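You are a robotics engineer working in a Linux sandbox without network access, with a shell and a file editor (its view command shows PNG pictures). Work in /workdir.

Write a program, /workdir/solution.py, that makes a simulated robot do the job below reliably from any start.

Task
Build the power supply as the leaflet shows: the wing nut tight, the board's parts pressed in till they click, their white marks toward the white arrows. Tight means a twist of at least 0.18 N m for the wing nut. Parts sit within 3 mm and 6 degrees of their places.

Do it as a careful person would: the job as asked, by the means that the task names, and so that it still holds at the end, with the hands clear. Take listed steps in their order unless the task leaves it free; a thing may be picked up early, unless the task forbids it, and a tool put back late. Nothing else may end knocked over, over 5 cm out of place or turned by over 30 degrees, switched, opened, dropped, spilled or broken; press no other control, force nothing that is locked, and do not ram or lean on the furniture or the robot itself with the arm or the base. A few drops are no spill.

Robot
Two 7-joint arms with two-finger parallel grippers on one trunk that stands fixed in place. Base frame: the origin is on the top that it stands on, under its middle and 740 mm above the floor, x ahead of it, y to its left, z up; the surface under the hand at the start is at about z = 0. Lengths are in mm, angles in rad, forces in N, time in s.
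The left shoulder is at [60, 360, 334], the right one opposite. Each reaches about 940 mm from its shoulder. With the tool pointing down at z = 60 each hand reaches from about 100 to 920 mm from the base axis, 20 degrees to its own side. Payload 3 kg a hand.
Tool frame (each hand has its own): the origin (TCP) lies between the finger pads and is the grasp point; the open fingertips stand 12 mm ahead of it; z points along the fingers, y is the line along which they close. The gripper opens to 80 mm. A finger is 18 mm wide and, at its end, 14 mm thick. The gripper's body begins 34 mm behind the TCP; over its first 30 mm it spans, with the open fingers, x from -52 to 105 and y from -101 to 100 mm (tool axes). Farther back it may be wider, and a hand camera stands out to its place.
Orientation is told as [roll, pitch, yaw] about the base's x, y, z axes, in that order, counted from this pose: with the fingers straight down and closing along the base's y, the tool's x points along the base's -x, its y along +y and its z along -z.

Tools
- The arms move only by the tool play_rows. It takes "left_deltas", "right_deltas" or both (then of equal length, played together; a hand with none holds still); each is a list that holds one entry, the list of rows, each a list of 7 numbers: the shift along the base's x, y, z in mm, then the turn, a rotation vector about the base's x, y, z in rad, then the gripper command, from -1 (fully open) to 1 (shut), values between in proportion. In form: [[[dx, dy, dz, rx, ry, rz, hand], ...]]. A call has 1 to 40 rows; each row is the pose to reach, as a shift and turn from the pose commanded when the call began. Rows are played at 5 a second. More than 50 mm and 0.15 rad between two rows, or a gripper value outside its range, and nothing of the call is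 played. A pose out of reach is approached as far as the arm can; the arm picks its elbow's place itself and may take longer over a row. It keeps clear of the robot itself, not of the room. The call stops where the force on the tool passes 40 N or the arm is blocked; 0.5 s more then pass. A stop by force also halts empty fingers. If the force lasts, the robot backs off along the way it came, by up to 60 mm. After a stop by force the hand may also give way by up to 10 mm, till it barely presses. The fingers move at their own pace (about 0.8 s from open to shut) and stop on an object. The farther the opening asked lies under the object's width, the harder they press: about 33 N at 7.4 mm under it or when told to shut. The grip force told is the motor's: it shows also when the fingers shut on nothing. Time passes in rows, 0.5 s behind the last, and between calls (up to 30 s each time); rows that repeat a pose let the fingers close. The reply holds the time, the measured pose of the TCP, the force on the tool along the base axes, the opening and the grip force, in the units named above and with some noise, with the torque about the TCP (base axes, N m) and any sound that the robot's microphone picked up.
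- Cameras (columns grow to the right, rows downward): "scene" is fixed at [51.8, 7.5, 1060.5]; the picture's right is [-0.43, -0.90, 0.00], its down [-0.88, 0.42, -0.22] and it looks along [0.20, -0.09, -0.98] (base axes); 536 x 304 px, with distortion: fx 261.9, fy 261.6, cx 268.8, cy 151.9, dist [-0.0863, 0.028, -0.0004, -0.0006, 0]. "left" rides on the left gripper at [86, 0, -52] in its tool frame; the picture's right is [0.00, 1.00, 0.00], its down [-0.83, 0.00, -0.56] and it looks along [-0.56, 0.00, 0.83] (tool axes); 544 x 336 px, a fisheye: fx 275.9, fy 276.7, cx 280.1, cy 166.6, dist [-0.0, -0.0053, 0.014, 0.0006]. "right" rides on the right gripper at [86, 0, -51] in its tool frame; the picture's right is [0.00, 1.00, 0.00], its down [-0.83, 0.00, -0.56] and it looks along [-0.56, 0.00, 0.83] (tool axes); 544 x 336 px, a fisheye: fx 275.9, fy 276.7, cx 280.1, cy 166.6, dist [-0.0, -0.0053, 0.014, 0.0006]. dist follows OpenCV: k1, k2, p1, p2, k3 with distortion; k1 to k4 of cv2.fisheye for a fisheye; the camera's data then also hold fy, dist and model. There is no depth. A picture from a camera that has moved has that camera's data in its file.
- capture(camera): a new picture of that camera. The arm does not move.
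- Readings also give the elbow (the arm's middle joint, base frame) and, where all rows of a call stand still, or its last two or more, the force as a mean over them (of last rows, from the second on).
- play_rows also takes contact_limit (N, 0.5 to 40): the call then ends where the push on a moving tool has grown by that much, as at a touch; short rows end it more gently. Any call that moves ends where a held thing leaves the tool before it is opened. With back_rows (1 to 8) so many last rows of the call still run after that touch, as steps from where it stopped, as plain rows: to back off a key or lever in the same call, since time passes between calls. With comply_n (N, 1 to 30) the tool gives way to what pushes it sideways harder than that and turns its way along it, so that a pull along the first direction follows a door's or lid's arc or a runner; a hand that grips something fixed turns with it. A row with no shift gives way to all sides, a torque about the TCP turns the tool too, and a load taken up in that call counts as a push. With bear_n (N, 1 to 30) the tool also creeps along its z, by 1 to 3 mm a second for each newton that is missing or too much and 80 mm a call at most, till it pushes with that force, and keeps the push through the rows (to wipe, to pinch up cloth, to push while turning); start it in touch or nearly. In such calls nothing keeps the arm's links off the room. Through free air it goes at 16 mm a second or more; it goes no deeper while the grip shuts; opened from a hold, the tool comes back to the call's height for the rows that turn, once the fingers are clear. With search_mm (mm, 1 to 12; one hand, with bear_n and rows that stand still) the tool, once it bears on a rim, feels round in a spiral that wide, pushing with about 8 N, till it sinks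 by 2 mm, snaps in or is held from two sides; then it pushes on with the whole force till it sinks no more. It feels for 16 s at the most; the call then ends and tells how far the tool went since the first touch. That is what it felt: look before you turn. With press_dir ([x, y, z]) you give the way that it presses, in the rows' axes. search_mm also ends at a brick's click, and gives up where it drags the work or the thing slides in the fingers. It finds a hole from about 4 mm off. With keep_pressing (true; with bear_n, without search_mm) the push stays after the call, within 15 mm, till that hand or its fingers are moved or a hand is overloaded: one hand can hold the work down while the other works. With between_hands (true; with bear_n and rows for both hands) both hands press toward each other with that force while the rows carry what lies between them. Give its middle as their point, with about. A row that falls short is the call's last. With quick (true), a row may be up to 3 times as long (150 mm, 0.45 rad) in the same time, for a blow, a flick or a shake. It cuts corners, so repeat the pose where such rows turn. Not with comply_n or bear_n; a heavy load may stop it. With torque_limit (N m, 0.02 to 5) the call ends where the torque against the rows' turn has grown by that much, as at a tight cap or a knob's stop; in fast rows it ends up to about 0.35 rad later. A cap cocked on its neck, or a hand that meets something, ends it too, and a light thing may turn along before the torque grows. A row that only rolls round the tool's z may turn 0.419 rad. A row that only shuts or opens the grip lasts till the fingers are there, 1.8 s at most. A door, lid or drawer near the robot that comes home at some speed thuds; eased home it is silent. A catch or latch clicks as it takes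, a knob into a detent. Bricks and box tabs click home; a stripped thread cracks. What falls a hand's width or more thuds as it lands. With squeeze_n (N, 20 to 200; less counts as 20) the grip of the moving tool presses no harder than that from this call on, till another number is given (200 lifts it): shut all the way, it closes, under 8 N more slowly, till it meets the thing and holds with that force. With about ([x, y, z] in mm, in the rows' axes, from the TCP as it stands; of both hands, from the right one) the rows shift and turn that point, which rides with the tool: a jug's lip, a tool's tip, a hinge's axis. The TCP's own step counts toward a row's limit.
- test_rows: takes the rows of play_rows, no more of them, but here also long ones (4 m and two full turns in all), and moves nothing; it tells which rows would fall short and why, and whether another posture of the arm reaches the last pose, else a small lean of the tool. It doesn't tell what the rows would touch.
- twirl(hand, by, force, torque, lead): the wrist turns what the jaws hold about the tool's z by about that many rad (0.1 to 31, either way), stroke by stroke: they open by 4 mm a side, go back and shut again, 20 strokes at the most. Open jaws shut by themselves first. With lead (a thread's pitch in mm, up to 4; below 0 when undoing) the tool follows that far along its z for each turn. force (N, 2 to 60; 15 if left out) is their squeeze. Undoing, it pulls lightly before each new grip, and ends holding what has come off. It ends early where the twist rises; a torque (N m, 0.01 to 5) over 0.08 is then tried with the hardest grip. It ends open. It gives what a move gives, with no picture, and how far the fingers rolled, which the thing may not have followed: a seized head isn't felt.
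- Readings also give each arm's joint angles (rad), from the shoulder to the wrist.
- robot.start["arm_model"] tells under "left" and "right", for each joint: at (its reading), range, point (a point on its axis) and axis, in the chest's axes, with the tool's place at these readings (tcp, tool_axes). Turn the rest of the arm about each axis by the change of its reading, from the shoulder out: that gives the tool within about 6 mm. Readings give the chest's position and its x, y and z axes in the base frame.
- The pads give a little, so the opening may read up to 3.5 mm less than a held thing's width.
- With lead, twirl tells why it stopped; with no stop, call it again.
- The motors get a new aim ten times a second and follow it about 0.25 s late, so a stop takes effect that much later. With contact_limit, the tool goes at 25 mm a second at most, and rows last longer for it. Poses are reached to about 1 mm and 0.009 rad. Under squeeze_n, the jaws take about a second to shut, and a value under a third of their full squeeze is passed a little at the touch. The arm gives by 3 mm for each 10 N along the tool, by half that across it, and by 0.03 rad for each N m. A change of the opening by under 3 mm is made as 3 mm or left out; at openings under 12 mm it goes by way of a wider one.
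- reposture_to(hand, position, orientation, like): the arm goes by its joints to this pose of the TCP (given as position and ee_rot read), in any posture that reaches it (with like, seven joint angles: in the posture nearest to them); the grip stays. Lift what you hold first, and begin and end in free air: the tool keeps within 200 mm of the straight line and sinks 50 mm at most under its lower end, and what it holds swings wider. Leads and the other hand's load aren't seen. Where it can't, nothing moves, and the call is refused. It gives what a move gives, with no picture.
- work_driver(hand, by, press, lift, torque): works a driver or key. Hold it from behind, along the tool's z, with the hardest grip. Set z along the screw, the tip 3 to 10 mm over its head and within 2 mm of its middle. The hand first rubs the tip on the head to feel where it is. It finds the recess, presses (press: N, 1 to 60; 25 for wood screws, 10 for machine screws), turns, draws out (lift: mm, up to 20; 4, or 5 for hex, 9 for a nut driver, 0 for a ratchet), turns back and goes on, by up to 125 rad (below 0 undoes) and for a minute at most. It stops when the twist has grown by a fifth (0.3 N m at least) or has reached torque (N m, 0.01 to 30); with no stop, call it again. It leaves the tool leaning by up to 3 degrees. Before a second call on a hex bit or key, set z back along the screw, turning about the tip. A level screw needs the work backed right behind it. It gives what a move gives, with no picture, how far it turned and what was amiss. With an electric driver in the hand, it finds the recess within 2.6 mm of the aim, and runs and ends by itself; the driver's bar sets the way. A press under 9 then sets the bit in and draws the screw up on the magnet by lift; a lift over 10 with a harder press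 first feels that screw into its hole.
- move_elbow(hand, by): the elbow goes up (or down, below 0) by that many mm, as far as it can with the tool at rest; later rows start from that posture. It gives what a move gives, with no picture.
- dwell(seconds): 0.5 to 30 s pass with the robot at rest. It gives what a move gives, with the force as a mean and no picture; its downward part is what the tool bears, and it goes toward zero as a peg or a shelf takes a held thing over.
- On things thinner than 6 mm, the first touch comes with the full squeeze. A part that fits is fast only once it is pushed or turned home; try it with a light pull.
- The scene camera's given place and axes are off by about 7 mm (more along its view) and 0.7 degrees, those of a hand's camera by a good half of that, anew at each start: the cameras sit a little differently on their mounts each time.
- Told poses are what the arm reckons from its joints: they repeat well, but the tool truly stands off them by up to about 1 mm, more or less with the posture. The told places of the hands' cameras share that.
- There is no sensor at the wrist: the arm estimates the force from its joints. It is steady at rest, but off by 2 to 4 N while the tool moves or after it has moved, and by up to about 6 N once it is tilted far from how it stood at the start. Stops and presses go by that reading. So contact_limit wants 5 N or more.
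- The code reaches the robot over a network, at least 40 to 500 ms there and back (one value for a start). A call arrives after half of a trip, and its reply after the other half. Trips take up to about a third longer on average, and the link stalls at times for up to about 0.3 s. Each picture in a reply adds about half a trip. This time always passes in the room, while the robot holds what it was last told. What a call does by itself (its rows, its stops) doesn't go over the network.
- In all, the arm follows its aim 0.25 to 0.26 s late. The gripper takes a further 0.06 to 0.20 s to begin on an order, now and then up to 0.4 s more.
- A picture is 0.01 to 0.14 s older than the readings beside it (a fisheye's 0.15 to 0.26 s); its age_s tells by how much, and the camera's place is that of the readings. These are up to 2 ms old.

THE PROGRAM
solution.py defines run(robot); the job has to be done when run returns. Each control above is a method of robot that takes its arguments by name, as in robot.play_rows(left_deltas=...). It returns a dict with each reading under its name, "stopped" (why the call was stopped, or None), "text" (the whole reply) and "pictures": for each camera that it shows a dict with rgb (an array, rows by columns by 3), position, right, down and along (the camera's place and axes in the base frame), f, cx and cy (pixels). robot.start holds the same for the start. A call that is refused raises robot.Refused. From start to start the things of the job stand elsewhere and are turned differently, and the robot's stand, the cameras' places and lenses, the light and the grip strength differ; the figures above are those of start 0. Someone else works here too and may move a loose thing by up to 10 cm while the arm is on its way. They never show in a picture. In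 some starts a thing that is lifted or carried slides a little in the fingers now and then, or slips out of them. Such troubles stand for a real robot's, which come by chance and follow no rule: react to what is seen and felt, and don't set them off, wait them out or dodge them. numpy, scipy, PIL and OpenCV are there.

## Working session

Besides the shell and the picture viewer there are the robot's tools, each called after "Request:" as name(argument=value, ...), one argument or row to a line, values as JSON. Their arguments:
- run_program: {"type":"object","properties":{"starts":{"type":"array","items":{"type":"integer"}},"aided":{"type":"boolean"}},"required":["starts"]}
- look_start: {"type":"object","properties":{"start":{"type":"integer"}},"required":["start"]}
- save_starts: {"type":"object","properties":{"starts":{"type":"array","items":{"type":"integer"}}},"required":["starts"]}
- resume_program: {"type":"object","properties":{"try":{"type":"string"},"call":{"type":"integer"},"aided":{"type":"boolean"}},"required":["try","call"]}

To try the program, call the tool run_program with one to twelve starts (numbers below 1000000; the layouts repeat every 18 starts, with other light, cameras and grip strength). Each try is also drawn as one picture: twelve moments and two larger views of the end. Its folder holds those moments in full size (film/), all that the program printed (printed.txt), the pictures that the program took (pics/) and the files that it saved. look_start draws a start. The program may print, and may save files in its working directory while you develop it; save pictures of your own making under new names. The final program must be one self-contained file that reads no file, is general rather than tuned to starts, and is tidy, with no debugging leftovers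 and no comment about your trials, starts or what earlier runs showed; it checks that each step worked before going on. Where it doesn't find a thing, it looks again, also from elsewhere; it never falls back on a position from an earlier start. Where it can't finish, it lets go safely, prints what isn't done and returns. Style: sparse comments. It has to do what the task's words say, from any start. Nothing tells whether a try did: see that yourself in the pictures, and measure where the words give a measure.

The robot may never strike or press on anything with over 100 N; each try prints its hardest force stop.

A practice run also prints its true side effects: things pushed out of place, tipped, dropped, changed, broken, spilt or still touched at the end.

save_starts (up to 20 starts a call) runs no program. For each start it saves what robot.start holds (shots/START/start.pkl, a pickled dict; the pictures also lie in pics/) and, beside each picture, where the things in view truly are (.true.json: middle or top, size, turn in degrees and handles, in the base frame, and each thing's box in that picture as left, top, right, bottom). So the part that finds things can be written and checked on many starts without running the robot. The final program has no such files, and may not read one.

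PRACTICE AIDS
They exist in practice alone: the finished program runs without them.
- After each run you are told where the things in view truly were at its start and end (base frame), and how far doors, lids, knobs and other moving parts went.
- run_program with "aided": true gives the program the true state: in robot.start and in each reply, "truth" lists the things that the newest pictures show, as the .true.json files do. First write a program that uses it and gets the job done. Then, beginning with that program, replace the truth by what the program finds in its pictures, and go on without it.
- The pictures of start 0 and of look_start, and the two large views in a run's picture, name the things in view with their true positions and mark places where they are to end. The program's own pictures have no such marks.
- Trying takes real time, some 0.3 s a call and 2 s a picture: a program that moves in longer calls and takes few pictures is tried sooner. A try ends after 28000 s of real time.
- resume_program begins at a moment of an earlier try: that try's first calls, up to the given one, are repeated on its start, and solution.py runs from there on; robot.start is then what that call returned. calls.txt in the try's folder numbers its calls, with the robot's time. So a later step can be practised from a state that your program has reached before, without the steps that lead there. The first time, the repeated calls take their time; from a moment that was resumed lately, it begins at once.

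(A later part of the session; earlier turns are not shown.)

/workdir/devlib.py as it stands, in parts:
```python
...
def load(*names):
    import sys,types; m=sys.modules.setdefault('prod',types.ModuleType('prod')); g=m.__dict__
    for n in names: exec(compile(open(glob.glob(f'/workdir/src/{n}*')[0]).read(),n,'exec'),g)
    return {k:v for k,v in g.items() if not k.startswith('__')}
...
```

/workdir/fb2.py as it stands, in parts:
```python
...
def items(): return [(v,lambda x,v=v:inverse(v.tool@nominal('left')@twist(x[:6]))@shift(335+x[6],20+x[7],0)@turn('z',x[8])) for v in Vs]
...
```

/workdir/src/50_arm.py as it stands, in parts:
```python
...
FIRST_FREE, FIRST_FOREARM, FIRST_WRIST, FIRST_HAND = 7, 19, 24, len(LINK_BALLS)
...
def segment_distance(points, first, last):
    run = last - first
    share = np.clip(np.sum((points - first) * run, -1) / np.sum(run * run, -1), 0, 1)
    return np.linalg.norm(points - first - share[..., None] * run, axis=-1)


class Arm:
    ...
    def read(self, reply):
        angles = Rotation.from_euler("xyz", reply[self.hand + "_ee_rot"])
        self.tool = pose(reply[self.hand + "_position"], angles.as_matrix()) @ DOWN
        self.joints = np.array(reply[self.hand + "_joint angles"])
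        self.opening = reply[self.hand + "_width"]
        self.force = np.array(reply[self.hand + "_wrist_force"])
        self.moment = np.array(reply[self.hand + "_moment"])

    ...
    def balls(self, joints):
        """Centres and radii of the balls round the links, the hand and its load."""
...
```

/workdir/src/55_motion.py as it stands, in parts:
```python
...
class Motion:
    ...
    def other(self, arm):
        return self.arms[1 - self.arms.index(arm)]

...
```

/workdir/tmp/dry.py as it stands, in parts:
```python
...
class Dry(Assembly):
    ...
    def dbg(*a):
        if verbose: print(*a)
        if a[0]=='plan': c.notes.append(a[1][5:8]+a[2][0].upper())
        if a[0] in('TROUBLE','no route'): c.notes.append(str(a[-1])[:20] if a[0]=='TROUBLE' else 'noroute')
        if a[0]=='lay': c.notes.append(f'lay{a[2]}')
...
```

```bash
cd /workdir && grep -h "astray" runs/027_*/dbg.txt | cut -c1-150 | awk '{k=$0; gsub(/[0-9]/,"",k); print}' | sort | uniq | head -30; grep -c refused runs/027_*/dbg.txt; grep -h refused runs/027_start3/dbg.txt | cut -c1-200| head -8;  grep -h refused runs/027_start[058]/dbg.txt | cut -c1-200| awk 'NR%6==1' | head -12; sed -n 200,203p runs/027_start3/calls.txt | cut -c1-200; grep -i -m3 "refus" runs/027_start3/calls.txt runs/027_start3/printed.txt | cut -c1-300
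```

```text
  . astray None 0.32 2.9 [0.99 0.33 0.19 2.58 0.38 0.39 0.8 ]
  . astray None 11.28 0.12 [ 1.33  0.1  -0.09  2.74  2.79 -0.57 -0.3 ]
  . astray None 11.97 0.31 [ 0.53  0.87  0.79  2.05 -2.36  0.44 -1.26]
  . astray None 12.6 0.85 [-0.    0.29  0.46  2.79  2.54 -0.31 -2.81]
  . astray None 18.37 0.46 [0.76 0.83 0.56 1.77 0.2  0.71 1.28]
  . astray None 20.07 1.0 [ 0.67  0.74  0.63  2.05 -1.88  0.3   1.55]
  . astray None 20.57 0.43 [ 0.63  0.76  0.68  2.06 -1.87  0.32  1.52]
  . astray None 20.76 0.24 [-1.84  0.11  2.48  2.78  2.85 -0.57 -2.38]
  . astray None 21.02 0.78 [ 0.48  0.85  0.83  2.08 -1.9   0.44  1.47]
  . astray None 21.2 0.43 [0.78 0.82 0.53 1.77 0.21 0.72 1.27]
  . astray None 21.36 0.68 [ 0.64  0.76  0.67  2.06 -1.88  0.32  1.54]
  . astray None 22.99 0.55 [ 0.66  0.74  0.65  2.06 -1.86  0.31  1.53]
  . astray None 25.2 0.83 [0.78 0.81 0.54 1.78 0.15 0.7  1.31]
  . astray None 27.15 0.26 [0.82 0.79 0.5  1.78 0.16 0.7  1.32]
  . astray None 27.66 0.4 [0.81 0.78 0.51 1.8  0.12 0.68 1.37]
  . astray None 29.84 1.13 [-0.23  0.43  1.09  2.7   2.85 -0.57 -2.33]
  . astray None 6.13 0.1 [ 2.63  0.38 -1.53  2.68 -2.86 -0.57 -1.03]
  . astray None 6.48 0.31 [ 1.06  0.38 -0.54  2.67 -2.07 -0.33  0.29]
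  . astray None 6.51 0.29 [ 0.58  0.85  0.74  2.03 -2.37  0.41 -1.22]
  . astray None 6.57 0.21 [ 2.38  0.43 -1.45  2.74 -2.82 -0.57  2.08]
  . astray None 6.9 0.41 [ 0.61  0.83  0.71  2.04 -2.36  0.41 -1.19]
  . astray None 7.09 0.11 [ 0.12  0.27  0.34  2.63 -0.33  0.28 -0.81]
  . astray None 7.62 0.32 [ 1.05  0.9   0.32  1.39 -0.32  0.9  -0.12]
  . astray None 7.99 0.0 [ 0.86  0.48  0.17  2.26 -0.22  0.41 -0.37]
  . astray None 8.02 0.11 [ 0.63  0.43  0.13  2.33 -0.18  0.4  -1.2 ]
  . astray None 8.05 0.16 [-0.86  1.08  1.3   2.66 -1.55  1.01 -0.33]
  . astray None 8.11 0.0 [ 1.04  0.67  0.1   1.93 -0.1   0.53 -0.37]
  . astray None 8.17 0.0 [ 1.11  0.68  0.03  1.92 -0.03  0.52 -0.42]
  . astray None 8.18 0.2 [ 0.69  0.41  0.35  2.5  -0.53  0.28 -0.04]
  . astray None 8.2 0.11 [0.71 0.4  0.   2.43 0.06 0.33 0.5 ]
runs/027_start0/dbg.txt:0
runs/027_start11/dbg.txt:2
runs/027_start2/dbg.txt:7
runs/027_start3/dbg.txt:59
runs/027_start5/dbg.txt:14
runs/027_start8/dbg.txt:69
  . refused left [-1.64  0.23  0.88  2.85 -2.38 -0.26  0.69] [-0.97  0.35  0.6   2.52 -1.55  0.58  0.21] [-1.21 -0.15 -0.08  2.05 -0.02  1.21  0.02] [39.7]
  . refused right [ 2.41  0.55 -1.8   2.81 -2.23 -0.45  1.23] [ 1.91  0.55 -1.    2.79 -2.56 -0.38  1.81] [-1.35 -0.15  0.05  2.05  0.01  1.21 -0.01] [16.65]
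  . refused right [ 2.17  0.56 -1.42  2.81 -2.35 -0.43  1.47] [ 1.91  0.55 -1.    2.79 -2.56 -0.38  1.81] [-1.35 -0.15  0.05  2.05  0.01  1.21 -0.01] [16.65]
  . refused right [ 2.17  0.56 -1.42  2.81 -2.35 -0.43  1.47] [ 1.91  0.55 -1.    2.79 -2.56 -0.38  1.81] [-1.35 -0.15  0.05  2.05  0.01  1.21 -0.01] [-25.]
  . refused right [ 2.06  0.58 -1.24  2.81 -2.41 -0.42  1.58] [ 1.91  0.55 -1.    2.79 -2.56 -0.38  1.81] [-1.35 -0.15  0.05  2.05  0.01  1.21 -0.01] [-25.]
  . refused right [ 2.06  0.58 -1.24  2.81 -2.41 -0.42  1.58] [ 1.91  0.55 -1.    2.79 -2.56 -0.38  1.81] [-1.35 -0.15  0.05  2.05  0.01  1.21 -0.01] [-25.]
  . refused right [ 2.06  0.58 -1.24  2.81 -2.41 -0.42  1.58] [ 1.99  0.56 -1.12  2.8  -2.49 -0.4   1.69] [-1.35 -0.15  0.05  2.05  0.01  1.21 -0.01] [-1.01]
  . refused left [ 0.64  0.3   0.73  1.97 -0.56  1.02 -2.9 ] [ 0.81  0.64  0.55  2.02 -0.65  0.47 -2.79] [-2.25 -0.15 -0.14  2.05 -0.02  1.2   0.02] [10.23]
  . refused left [ 1.    0.48 -0.13  1.7   0.43  0.86  1.29] [ 1.54  0.81 -0.29  1.54  0.51  0.79  1.71] [-2.61 -0.15 -0.09  2.05 -0.02  1.2   0.01] [23.]
  . refused left [ 0.5   0.3   0.43  1.79 -0.26  1.01 -0.58] [ 1.09  0.9   0.36  1.4  -0.36  0.91 -0.9 ] [-2.62 -0.15 -0.07  2.05 -0.01  1.2   0.01] [16.53]
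  . refused right [-1.45  0.33  1.08  2.62  2.43 -0.46 -0.78] [-0.82  0.18  1.09  2.69  1.36 -0.2  -0.86] [-1.25 -0.15 -0.04  2.05 -0.01  1.21  0.  ] [78.75]
  . refused right [ 2.12  0.4  -1.11  2.62 -2.69 -0.3  -1.29] [ 2.21  0.46 -1.13  2.77 -2.74 -0.47 -1.14] [-1.26 -0.15 -0.03  2.05 -0.01  1.2   0.01] [-25.]
  . refused right [ 1.71  0.15 -0.76  2.79 -2.63 -0.38  1.57] [ 2.03  0.51 -0.98  2.78 -2.64 -0.36  1.88] [-1.28 -0.15 -0.02  2.05 -0.    1.2   0.01] [-25.]
  . refused right [ 0.87  0.16  0.47  2.8   2.4  -0.18 -2.88] [ 1.21  0.35  0.14  2.8   2.56 -0.38 -3.03] [-1.27 -0.15 -0.03  2.05 -0.    1.2   0.  ] [-25.]
  . refused right [ 1.19  0.2   0.01  2.75  2.59 -0.42 -0.18] [ 1.22  0.36  0.11  2.79  2.59 -0.37  0.08] [-1.27 -0.15 -0.03  2.05 -0.    1.2   0.  ] [-25.]
  . refused left [ 0.76  0.52  0.51  1.86 -0.37  0.85 -1.05] [ 0.97  0.76  0.47  1.78 -0.52  0.72 -1.18] [-2.46 -0.15 -0.06  2.05 -0.01  1.2   0.01] [-25.]
  . refused left [ 0.43  1.03  1.06  1.84 -1.24  0.93 -0.85] [ 0.43  1.35  1.27  1.7  -1.4   1.26 -0.83] [-2.46 -0.15 -0.07  2.05 -0.01  1.2   0.01] [-25.]
  . refused right [ 0.18  0.17  0.08  2.75 -2.58 -0.38 -3.26] [ 0.32  0.44 -0.13  2.68 -2.76 -0.47 -3.24] [-1.27 -0.15 -0.02  2.05 -0.    1.2   0.  ] [-25.]
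  . refused right [-0.04  0.53  0.95  2.71  2.71 -0.48 -2.15] [-0.36  0.54  0.74  2.69  2.76 -0.47 -2.3 ] [-1.27 -0.15 -0.02  2.05 -0.    1.2   0.01] [-25.]
  . refused left [ 0.66  0.41  0.47  1.97 -0.17  0.64 -0.42] [ 0.95  0.67  0.43  1.91 -0.35  0.49 -0.37] [-2.58 -0.15  0.01  2.05  0.    1.2   0.  ] [-25.]
200 398.0 s reposture_to
201 398.1 s capture
202 399.9 s play_rows
203 400.0 s capture
```

```bash
cd /workdir; cut -c1-260 runs/017_start0/printed.txt | head -14; wc runs/01[567]_start0/printed.txt
```

```text
own 0 0 True [-1.28  0.22  1.43  2.68  2.65 -0.48 -2.54] [(6, "the arm would meet the robot's body"), (6, "the arm would meet the robot's body")] r=260-10*row
own 0 90 True [ 1.19  0.16 -1.32  2.67 -2.77 -0.46  1.11] [(6, "the arm would meet the robot's body"), (6, "the arm would meet the robot's body")] r=260-10*row
own 0 180 True [-1.18  0.16  1.3   2.67  2.78 -0.46  0.45] [(11, "the arm would meet the robot's body"), (9, "the arm would meet the robot's body")] r=260-10*row
none 15 0
none 15 90
none 15 180
True [ 186. -815.  411.]
no reach 0 340 -360
cross 0 160 -100 [ 0.78  0.17  0.56  2.5  -0.2   0.51  1.5 ] [(189, "the arm would meet the robot's body"), (189, "the arm would meet the robot's body")]
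cross 0 260 -160 [ 0.88  0.35  0.32  2.2  -0.18  0.62  1.32] [(163, "the arm would meet the robot's body"), (173, 'the arm would meet the other arm')]
no reach 90 340 -360
cross 90 160 -100 [ 0.68  0.18  0.64  2.5  -0.23  0.51 -3.2 ] [(199, "the arm would meet the robot's body"), (199, "the arm would meet the robot's body")]
cross 90 260 -160 [ 0.65  0.39  0.55  2.19 -0.34  0.64 -3.27] [(173, "the arm would meet the robot's body"), (173, 'the arm would meet the other arm')]
no reach 180 340 -360
  31  391 2159 runs/015_start0/printed.txt
  26  264 1483 runs/016_start0/printed.txt
  16  284 1523 runs/017_start0/printed.txt
  73  939 5165 total
```

```bash
cd /workdir && cat > tmp/sc.py <<'E'
exec(open('tmp/dry.py').read().split("verbose=")[0])
import re
c=Dry(R); A={a.hand:a for a in c.arms}
for a in c.arms: a.opening=30
def feats(h,q):
    a=A[h]; C,r=a.balls(np.array(q)); C=C[0]; out=[]
    for sh in (a.shoulder,c.other(a).shoulder):
        d=segment_distance(C,sh*(1,1,0),sh)-r; d[:17 if sh is a.shoulder else 7]=999
        out+=[(round(d[:FIRST_HAND].min()),int(d[:FIRST_HAND].argmin())),(round(d[FIRST_HAND:].min()),int(d[FIRST_HAND:].argmin()))]
    return out
arr=lambda s:[np.array(x.split(),float) for x in re.findall(r'\[([^\]]*)\]',s)]
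ok=[]; 
for d in sorted(glob.glob('runs/027*')):
    L=pickle.load(open(d+'/log.pkl','rb')); ok+=[(feats(e['hand'],e['joints']),e['hand'],e['joints']) for e in L]
for k,n in enumerate(['own arm','own hand','other arm','other hand']): print('accepted',n,sorted(set(f[0][k] for f in ok))[:12])
seen=set()
for d in sorted(glob.glob('runs/027*')):
    for l in open(d+'/dbg.txt'):
        if 'refused' in l: h=l.split()[2]; q=arr(l)[1]; tag='ref'
        elif 'astray None' in l:
            q=arr(l)[0]; tag='ast'+l.split()[3]; h=min(A,key=lambda h:min(x[0] for x in feats(h,q)))
            if float(l.split()[3])<10: continue
        else: continue
        key=(tuple(np.round(q[:6]/.5)),tag[:3])
        if key in seen: continue
        seen.add(key); print(d[-1],tag,h[0],q[[1,3,4,5]].round(1),*feats(h,q))
E
python tmp/sc.py
```

```text
accepted own arm [(126, 28), (128, 28), (138, 28), (141, 28), (142, 28), (144, 21), (144, 28), (148, 21), (148, 28), (149, 21), (150, 21), (150, 22)]
accepted own hand [(88, 16), (95, 14), (97, 0), (97, 14), (99, 12), (99, 16), (100, 16), (102, 16), (103, 0), (104, 12), (106, 12), (107, 12)]
accepted other arm [(102, 28), (105, 28), (106, 28), (113, 27), (114, 28), (115, 28), (119, 28), (122, 28), (123, 27), (129, 27), (137, 27), (144, 28)]
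accepted other hand [(95, 1), (95, 16), (96, 0), (96, 1), (96, 16), (97, 0), (97, 1), (100, 12), (100, 16), (101, 16), (103, 16), (104, 14)]
1 ref l [0.4 2.2 0.6 1.2] (322, 17) (345, 12) (669, 8) (705, 16)
1 ref r [-0.3  2.7 -1.1  0.1] (182, 20) (326, 13) (407, 28) (383, 0)
2 ref l [ 0.1  1.8 -2.2 -0. ] (375, 17) (542, 17) (442, 28) (434, 14)
2 ref r [-0.   2.7  1.2  0.1] (254, 17) (338, 1) (371, 23) (416, 16)
2 ref r [-0.6  2.8 -2.2 -0.3] (167, 21) (216, 17) (647, 7) (714, 14)
2 ref r [-0.4  2.7 -1.1  0.1] (177, 20) (326, 13) (611, 27) (621, 17)
2 ref l [0.2 2.4 1.6 0. ] (244, 20) (388, 13) (427, 24) (438, 16)
2 ref r [ 0.2  2.5 -1.4 -0.2] (230, 20) (380, 16) (385, 28) (331, 12)
2 ref r [ 0.3  2.6 -2.5 -0.5] (229, 28) (169, 13) (502, 28) (488, 14)
3 ref l [ 0.4  2.5 -1.6  0.6] (279, 17) (327, 1) (686, 7) (838, 1)
3 ref r [ 0.6  2.8 -2.6 -0.4] (132, 28) (85, 12) (431, 16) (537, 17)
3 ref l [ 0.6  2.  -0.6  0.5] (352, 17) (550, 14) (123, 28) (84, 12)
3 ref l [ 1.3  1.9 -1.5  1.1] (362, 17) (550, 14) (120, 28) (83, 12)
3 ref l [ 0.9  2.  -1.1  0.8] (359, 17) (528, 14) (114, 28) (84, 16)
3 ref l [0.5 2.  0.2 0.4] (348, 17) (553, 14) (116, 28) (80, 12)
3 ref l [ 0.8  2.  -1.3  1. ] (356, 17) (527, 14) (118, 27) (103, 13)
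3 ref l [ 0.6  2.1 -0.8  0.2] (340, 17) (531, 17) (135, 28) (93, 12)
3 ref l [0.5 2.2 0.  0.1] (332, 17) (529, 17) (136, 28) (95, 12)
3 ref l [ 1.4  2.  -1.8  1. ] (350, 17) (529, 17) (137, 28) (96, 12)
3 ref l [ 1.2  2.  -1.7  1. ] (351, 17) (531, 17) (141, 28) (101, 12)
3 ref r [ 0.1  2.6  1.6 -0.1] (271, 17) (342, 1) (535, 24) (578, 16)
3 ref r [0.2 2.4 0.7 0.3] (303, 17) (463, 16) (368, 23) (327, 12)
5 ref l [0.8 1.5 0.5 0.8] (404, 17) (610, 13) (137, 24) (98, 16)
5 ast12.6 l [ 0.3  2.8  2.5 -0.3] (148, 28) (98, 16) (525, 23) (604, 1)
5 ref l [ 0.9  1.4 -0.4  0.9] (415, 17) (628, 0) (101, 28) (94, 1)
5 ref r [ 0.2  2.7  1.4 -0.2] (251, 17) (309, 16) (648, 24) (725, 13)
5 ref r [ 0.2  2.6 -1.6  0. ] (186, 20) (312, 16) (550, 27) (547, 13)
8 ast21.36 l [ 0.8  2.1 -1.9  0.3] (347, 17) (481, 16) (153, 28) (101, 0)
8 ast27.66 l [0.8 1.8 0.1 0.7] (379, 17) (536, 13) (167, 28) (89, 16)
8 ast20.07 l [ 0.7  2.  -1.9  0.3] (348, 17) (484, 16) (154, 28) (100, 0)
8 ref r [-0.6  2.4 -1.3  2.3] (268, 20) (338, 14) (642, 9) (999, 14)
8 ast21.02 l [ 0.8  2.1 -1.9  0.4] (344, 17) (480, 16) (157, 28) (102, 0)
8 ref r [ 0.4  2.8  2.6 -0.4] (131, 28) (83, 12) (404, 23) (522, 17)
8 ast11.28 l [ 0.1  2.7  2.8 -0.6] (162, 28) (114, 12) (384, 23) (466, 16)
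8 ref l [ 0.8  1.8 -0.5  0.7] (381, 17) (541, 1) (82, 28) (72, 14)
8 ref l [ 1.4  1.7 -1.4  1.3] (389, 17) (542, 1) (82, 28) (72, 14)
8 ast11.97 l [ 0.9  2.  -2.4  0.4] (348, 17) (480, 17) (165, 28) (104, 12)
8 ref r [ 0.4  2.7 -2.8 -0.5] (148, 28) (89, 16) (623, 13) (557, 12)
8 ref r [ 0.5  2.7  2.8 -0.5] (145, 28) (86, 16) (592, 24) (555, 12)
8 ref r [ 0.5  2.7  2.7 -0.5] (148, 28) (95, 16) (514, 24) (507, 12)
8 ast29.84 l [ 0.4  2.7  2.8 -0.6] (161, 28) (108, 16) (407, 23) (467, 1)
8 ref l [0.6 1.9 0.5 0.5] (367, 17) (554, 16) (109, 28) (92, 14)
8 ref r [ 0.4  2.8  2.7 -0.4] (126, 28) (78, 16) (563, 24) (552, 12)
8 ast20.76 l [ 0.1  2.8  2.8 -0.6] (155, 28) (98, 16) (470, 23) (544, 1)
8 ref r [-0.2  2.5 -1.  -0.2] (251, 20) (432, 17) (603, 23) (550, 1)
```

```bash
cd /workdir && grep -h -B2 -A2 "astray None 8\.[012]\|astray None 7.99" runs/027_start{0,3,11}/dbg.txt | cut -c1-190 | head -24; echo; awk '/== capacitor/,/== card/' runs/027_start5/dbg.txt | grep -B4 "did not get round" | grep -v "choice\|locate" | cut -c1-330 | head -16
```

```text
  . HEARD ['heard: snap']
  . press 0.08 [-0.26  0.32] [-6.7  9.4 29.1] 20.4 ['heard: snap']
  . astray None 8.23 0.06 [ 0.88  0.78  0.13  1.7  -0.15  0.68 -0.48]
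  . relieve [-2.6  2.9 14.8]
  . relieve [ 0.1 -1.1  6.3]
--
  . search 0.1 [-1.17 -0.72] [-0.4 -1.1  3.2] ['the right tool went since the first touch: [-1.5, 0.2, -4.9]', 'heard: snap', 'stopped in row 4 (right hand): it sank and bears again, or is h
  . press -0.3 [-1.06 -0.92] [-6.7 -7.2 29.8] 43.4 []
  . astray None 8.24 0.16 [ 0.26  0.34  0.43  2.56 -0.51  0.3  -1.97]
  . relieve [-1.1 -1.5  6.2]
  . board 0.84 [ 0.06  0.47  0.35 -0.16  0.06  0.24]
--
  . search 1.19 [ 1.6  -0.08] [ 0.2 -0.8  2.5] ['the left tool went since the first touch: [-0.4, 0.3, -7.0]', 'heard: snap', 'stopped in row 4 (left hand): it sank and bears again, or is he
  . press 0.9 [ 1.5  -0.48] [-5.3  9.6 29.4] 23.2 []
  . astray None 8.22 0.0 [ 0.99  0.47  0.09  2.29 -0.08  0.39  1.14]
  . relieve [-1.5  2.   9.7]
  . relieve [-0.3 -0.2  4.3]
--
  . search 0.66 [0.15 0.29] [-1.1  1.1  1.4] ['the right tool went since the first touch: [0.0, -0.1, -3.7]', 'heard: snap', 'stopped in row 4 (right hand): it sank and bears again, or is he
  . press -3.33 [-0.94  0.28] [-5.9 -5.6 29.6] 8.8 []
  . astray None 8.18 0.2 [ 0.69  0.41  0.35  2.5  -0.53  0.28 -0.04]
  . relieve [-2.4  1.7  7.2]
  . relieve [-1.8  3.8  1.9]

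  . marks [  0.     0.   -38.96]
  . close_in 0 0.7 1.91 [ 0.54  0.07  0.05 -0.41  0.35  0.03] (array([ 0.61, -0.22,  0.24]), 40.0, 90)
  . marks [ 0.   -0.    2.45]
  . stopped [] [ 0.57  0.32 14.48]
  . TROUBLE capacitor the fingers did not get round it
--
  . marks [ 0.    0.   -4.36]
  . close_in 0 0.69 2.05 [-0.09 -0.02  0.23 -0.06  0.26  0.11] (array([ 0.59,  0.56, -0.32]), 40.0, 90)
  . marks [-0.    0.   -7.98]
  . stopped [] [ 0.05 -0.57 21.31]
  . TROUBLE capacitor the fingers did not get round it
--
  . marks [-0.   -0.    5.31]
  . close_in 0 0.68 1.97 [ 0.18 -0.08  0.13 -0.02  0.41  0.06] (array([ 0.61,  0.66, -0.17]), 40.0, 90)
  . marks [  0.    -0.   -17.08]
  . stopped [] [ 0.14  0.19 19.16]
```

```bash
cd /workdir && awk '/== seat/,/== disc/' runs/027_start8/dbg.txt | grep  "==\|plan\|stopped\|grip\|TROUB\|SLIP\|handover\|reposture off.* [a-z]* [a-zA-MO-Z]\|lay" | cut -c1-260 | awk 'NR<22 || /toroid|SLIP|handover|lay/' | head -50; cat runs/027_start8/printed.txt | head
```

```text
  . == seat 96 95.7
  . plan plan_moving right (0, 150, -30) [ 0.65 -0.38 11.3 ] 1.5 33.4
  . stopped [] [0.26 0.03 9.6 ]
  . TROUBLE seat the fingers did not get round it
  . plan plan_moving left (0, 300, 50) [ 0.57 -1.   10.96] 2.31 33.4
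  . grip 19.7 20.4 [ 0.16 -0.2   0.96 -0.04  0.26  0.08] 40.8
  . lay [-0.49  0.87 -0.  ] 3
  . plan plan_handover left (1, 180, -120) [ 2.17 -0.   -7.25] 2.65 70.5
  . grip 56.4 57.5 [-0.55 -0.33  0.16  0.    0.36 -0.13] 40.4
  . handover 4.86 (0, -90, 0) [-0.  0.  9.] 1.44 [328.06   4.71 166.76]
  . TROUBLE seat it has slid in the jaws
  . handover 4.71 (0, -90, 0) [-0.  0.  9.] 1.44 [328.21   4.05 166.81]
  . TROUBLE seat it has gone
  . handover 5.0 (0, -90, 0) [-0.  0.  9.] 1.44 [328.36   5.78 166.89]
  . stopped ["stopped in row 6 (right hand): the force on the tool changed by as much as was asked; the commanded pose now lies on the row's line, as far along as t"] [1.08 0.26 9.94]
  . TROUBLE seat the fingers did not get round it
  . lay [-1. -0.  0.] 6
  . plan plan_fitting right (0, 90, 0) [-0. -0.  9.] 1.44 33.4
  . grip 0.0 20.4 [ 0.07 -0.02  0.38 -0.4  -0.55  0.22] 30.5
  . TROUBLE seat the jaws did not close on it as they should
  . plan plan_fitting right (0, 0, 0) [-0.  0.  9.] 1.44 33.4
  . == toroid 627 1136.9
  . plan plan_handover left (0, 30, 40) [1.95 1.12 3.68] 0.39 71
  . handover 3.03 (0, 120, 180) [-0.  0. -4.] 0.01 [391.08   3.97 260.83]
  . TROUBLE toroid the arm met something on its way
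  . SLIPPED [] [284.8 133.3 126.1]
  . TROUBLE toroid it slipped out of the jaws
  . TROUBLE toroid it is nowhere to be seen
  . TROUBLE toroid it is nowhere to be seen
  . TROUBLE toroid it is nowhere to be seen
  . TROUBLE toroid it is nowhere to be seen
  . TROUBLE toroid it is nowhere to be seen
  . TROUBLE toroid it is nowhere to be seen
  . TROUBLE toroid it is nowhere to be seen
  . TROUBLE toroid it is nowhere to be seen
  . TROUBLE toroid it is nowhere to be seen
  . TROUBLE toroid it is nowhere to be seen
  . TROUBLE toroid it is nowhere to be seen
  . TROUBLE toroid it is nowhere to be seen
  . TROUBLE toroid it is nowhere to be seen
  . TROUBLE toroid it is nowhere to be seen
  . TROUBLE toroid it is nowhere to be seen
  . TROUBLE toroid it is nowhere to be seen
  . TROUBLE toroid it is nowhere to be seen
  . TROUBLE toroid it is nowhere to be seen
  . TROUBLE toroid it is nowhere to be seen
  . TROUBLE toroid it is nowhere to be seen
FAILED seat the jaws did not close on it as they should
FAILED toroid it is nowhere to be seen
FAILED capacitor the fingers did not get round it
end 4561.674503803253 7145.6
```

```bash
cd /workdir && awk '/== toroid/,/SLIPPED/' runs/027_start8/dbg.txt | cut -c1-250 | head -32; python - <<'E'
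import pickle,numpy as np
LAY=pickle.load(open('tmp/layouts.pkl','rb'))
for s in range(18):
    out=[]
    for n,ts in LAY[s].items():
        for t in ts:
            d=min(np.hypot(t['centre'][0]-60,t['centre'][1]-y) for y in (360,-360)); m=np.hypot(t['centre'][0],t['centre'][1])
            if d<190 or m<150: out.append(f"{n[:4]} {d:.0f}" if d<190 else f"{n[:4]} mast{m:.0f}")
    print(s,LAY[s]['chassis'][0]['centre'][:2],out)
E
```

```text
  . == toroid 627 1136.9
  . locate [(1.31, 0.73, 1), (0.31, 0.3, 90), (0.29, 0.28, 90), (1.11, 0.73, 3), (1.11, 0.73, 177), (1.09, 0.72, 3), (1.1, 0.73, 3), (1.11, 0.73, 3)]
  . inspect toroid 2 0.73 2.18 [352.31 390.34  13.17] 1.25 (array([-3.69,  1.34, -0.83]), 101.0, 0)
  . choice left (0, 90, 0) 2.91 inf
  . choice left (0, 120, 0) 2.92 inf
  . choice left (0, 60, 0) 2.93 inf
  . choice left (0, 150, 0) 2.93 inf
  . choice left (0, 30, 0) 2.98 inf
  . choice left (0, 180, 0) 3.01 inf
  . choice left (0, 0, 0) 3.04 inf
  . choice left (0, 210, 0) 3.04 inf
  . choice left (0, 30, 40) 1.01 2.93
  . plan plan_handover left (0, 30, 40) [1.95 1.12 3.68] 0.39 71
  . close_in 28 0.94 1.8 [ 3.59 -1.28  1.13 -0.75  0.14  1.11] (array([-0.18, -0.14,  0.29]), 101.0, 0)
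  . close_in 0 0.88 2.01 [-0.53 -0.16 -0.45 -0.67  0.57 -0.25] (array([-0.71, -0.28, -0.16]), 101.0, 0)
  . close_in None 0.9 1.57 [-0.25 -0.12  0.11  0.1  -0.29 -0.47] (array([-0.96, -0.38, -0.05]), 101.0, 0)
  . grip 57.8 58 [ 0.37 -0.31 -0.24 -0.15 -0.41  0.61] 40.7
  . load 57.8 0.89 0.89  [ 0.21 -0.41  0.16] 1.65 [ 0.22 -0.43  0.18] 1.77 (array([-1.94, -0.3 , -0.54]), 101.0, 0)
  . handover 3.03 (0, 120, 180) [-0.  0. -4.] 0.01 [391.08   3.97 260.83]
  . reposture off left None (0.4910671679711368, 0.33565710697657475) [-0.2  -0.    0.2  -0.   -0.    0.01  0.  ] [ 0.29 -0.04  0.2   2.57  1.65  1.19 -1.87]
  . load 57.8 0.87 0.87  [ 0.19  0.01 -0.33] 1.5 [ 0.26 -0.05 -0.45] 1.68 (array([-1.13,  1.61, -1.5 ]), 6.0, 108)
  . close_in 25 0.81 1.55 [ 1.39  1.37 -2.32  1.09  0.71 -0.34] (array([0.75, 0.11, 0.34]), 7.0, 108)
  . close_in 0 0.7 1.45 [-0.01  0.1  -0.08  0.47 -0.24 -0.46] (array([0.86, 0.05, 0.34]), 7.0, 108)
  . close_in None 0.69 0.96 [-0.13  0.15 -0.68 -0.64 -0.79 -0.08] (array([ 1.16, -0.59,  0.39]), 7.0, 108)
  . grip 57.8 58 [ 0.21 -0.47 -0.42 -0.39  1.01 -0.26] 41.2
  . forces [-2.3  1.6 -2. ] [ 4.7 -1.4 -3. ]
  . load 57.8 0.82 0.83  [-0.41  0.2  -0.29] 0.66 [-0.48  0.21 -0.21] 0.65 (array([ 0.25, -1.21,  0.01]), 7.0, 108)
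  . reposture off right stopped (right hand): the held thing left the tool; the commanded pose is now the measured one (30.625662533125805, 12.305470753543005) [-0.08 -0.07  0.03  0.13  0.11 -0.15 -0.34] [ 1.08  0.31  0.06  2.26 -0.06  0.57  0.67]
  . TROUBLE toroid the arm met something on its way
  . SLIPPED [] [284.8 133.3 126.1]
0 [385.0, -80.0] []
1 [385.0, 20.0] []
2 [285.0, -80.0] ['nut mast138', 'capa 143', 'fuse 144']
3 [335.0, 20.0] ['seat 166', 'capa 149']
4 [385.0, 20.0] []
5 [385.0, -30.0] ['capa 177']
6 [335.0, -80.0] []
7 [385.0, 20.0] []
8 [285.0, 20.0] ['seat 128', 'capa 165', 'capa 138']
9 [385.0, -80.0] ['capa 140', 'knob 157']
10 [335.0, -30.0] ['card 187']
11 [285.0, 20.0] ['capa mast127', 'rela 188']
12 [335.0, 20.0] []
13 [285.0, -80.0] []
14 [285.0, 20.0] ['seat 172', 'card 147', 'hold 149']
15 [385.0, 20.0] ['capa 148']
16 [335.0, 20.0] []
17 [385.0, -80.0] ['knob 177']
```

```bash
cd /workdir && for d in runs/018_* runs/027_*; do echo "$d grips $(grep -c ' grip ' $d/dbg.txt) moved $(grep -c 'not where it was' $d/dbg.txt): $(grep -h 'SLIPPED\|left the tool\|thud' $d/dbg.txt | cut -c1-130 | tr '\n' '|')"; done; ls runs/027_start8 runs/027_start8/film | head -30; python - <<'E'
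import pickle,numpy as np
for s,name in ((8,'transformer'),(0,'nut'),(2,'nut')):
    L=pickle.load(open(f'runs/027_start{s}/log.pkl','rb'))
    for e in L[::-1]:
        t=[t for t in e['truth'] if t['name'].endswith(name)]
        if t: print(s,t[0]['centre'],t[0]['tilt'],e['board'][:2,3]); break
E
```

```text
runs/018_start1 grips 8 moved 0: 
runs/018_start14 grips 7 moved 1: 
runs/018_start2 grips 5 moved 0: 
runs/018_start3 grips 22 moved 11:   . SLIPPED ['stops so far: 20, the hardest at 40 N', 'stopped (left hand): the held thing left the tool; the commanded pose is no|  . SLIPPED ['stops so far: 20, the hardest at 40 N', 'stopped in row 4 (left hand): the held thing left the tool; the commanded p|
runs/018_start5 grips 33 moved 6: 
runs/018_start8 grips 11 moved 0:   . astray stopped in row 4 (left hand): the held thing left the tool; the commanded pose is now the measured one 0.36 0.15 [-0.12|  . SLIPPED [] [424.7 193.7 159. ]|
runs/027_start0 grips 42 moved 0:   . HEARD ['heard: thud', 'stopped (left hand): the held thing left the tool; the commanded pose is now the measured one']|  . SLIPPED ['heard: thud', 'stopped (left hand): the held thing left the tool; the commanded pose is now the measured one'] [390.|  . SLIPPED ['stopped (right hand): the held thing left the tool; the commanded pose is now the measured one'] [ 423.2 -105.6  111|
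runs/027_start11 grips 25 moved 3: 
runs/027_start2 grips 41 moved 2: 
runs/027_start3 grips 17 moved 12: 
runs/027_start5 grips 20 moved 11: 
runs/027_start8 grips 38 moved 1:   . reposture off right stopped (right hand): the held thing left the tool; the commanded pose is now the measured one (30.6256625|  . SLIPPED [] [284.8 133.3 126.1]|
runs/027_start8:
calls.txt
dbg.txt
film
film.png
log.pkl
pics
printed.txt
solution.py
state.pkl

runs/027_start8/film:
00_0s.png
01_116s.png
02_315s.png
03_746s.png
04_1137s.png
05_1762s.png
06_2424s.png
07_3151s.png
08_3880s.png
09_4781s.png
10_5888s.png
11_7146s.png
8 [318.0, 119.0, 22.0] 180 [285.79441375  19.96487672]
0 [447.0, 47.0, 15.0] 90 [385.47941406 -79.7031323 ]
2 [440.0, 460.0, 9.0] 0 [284.82614386 -79.8501909 ]
```

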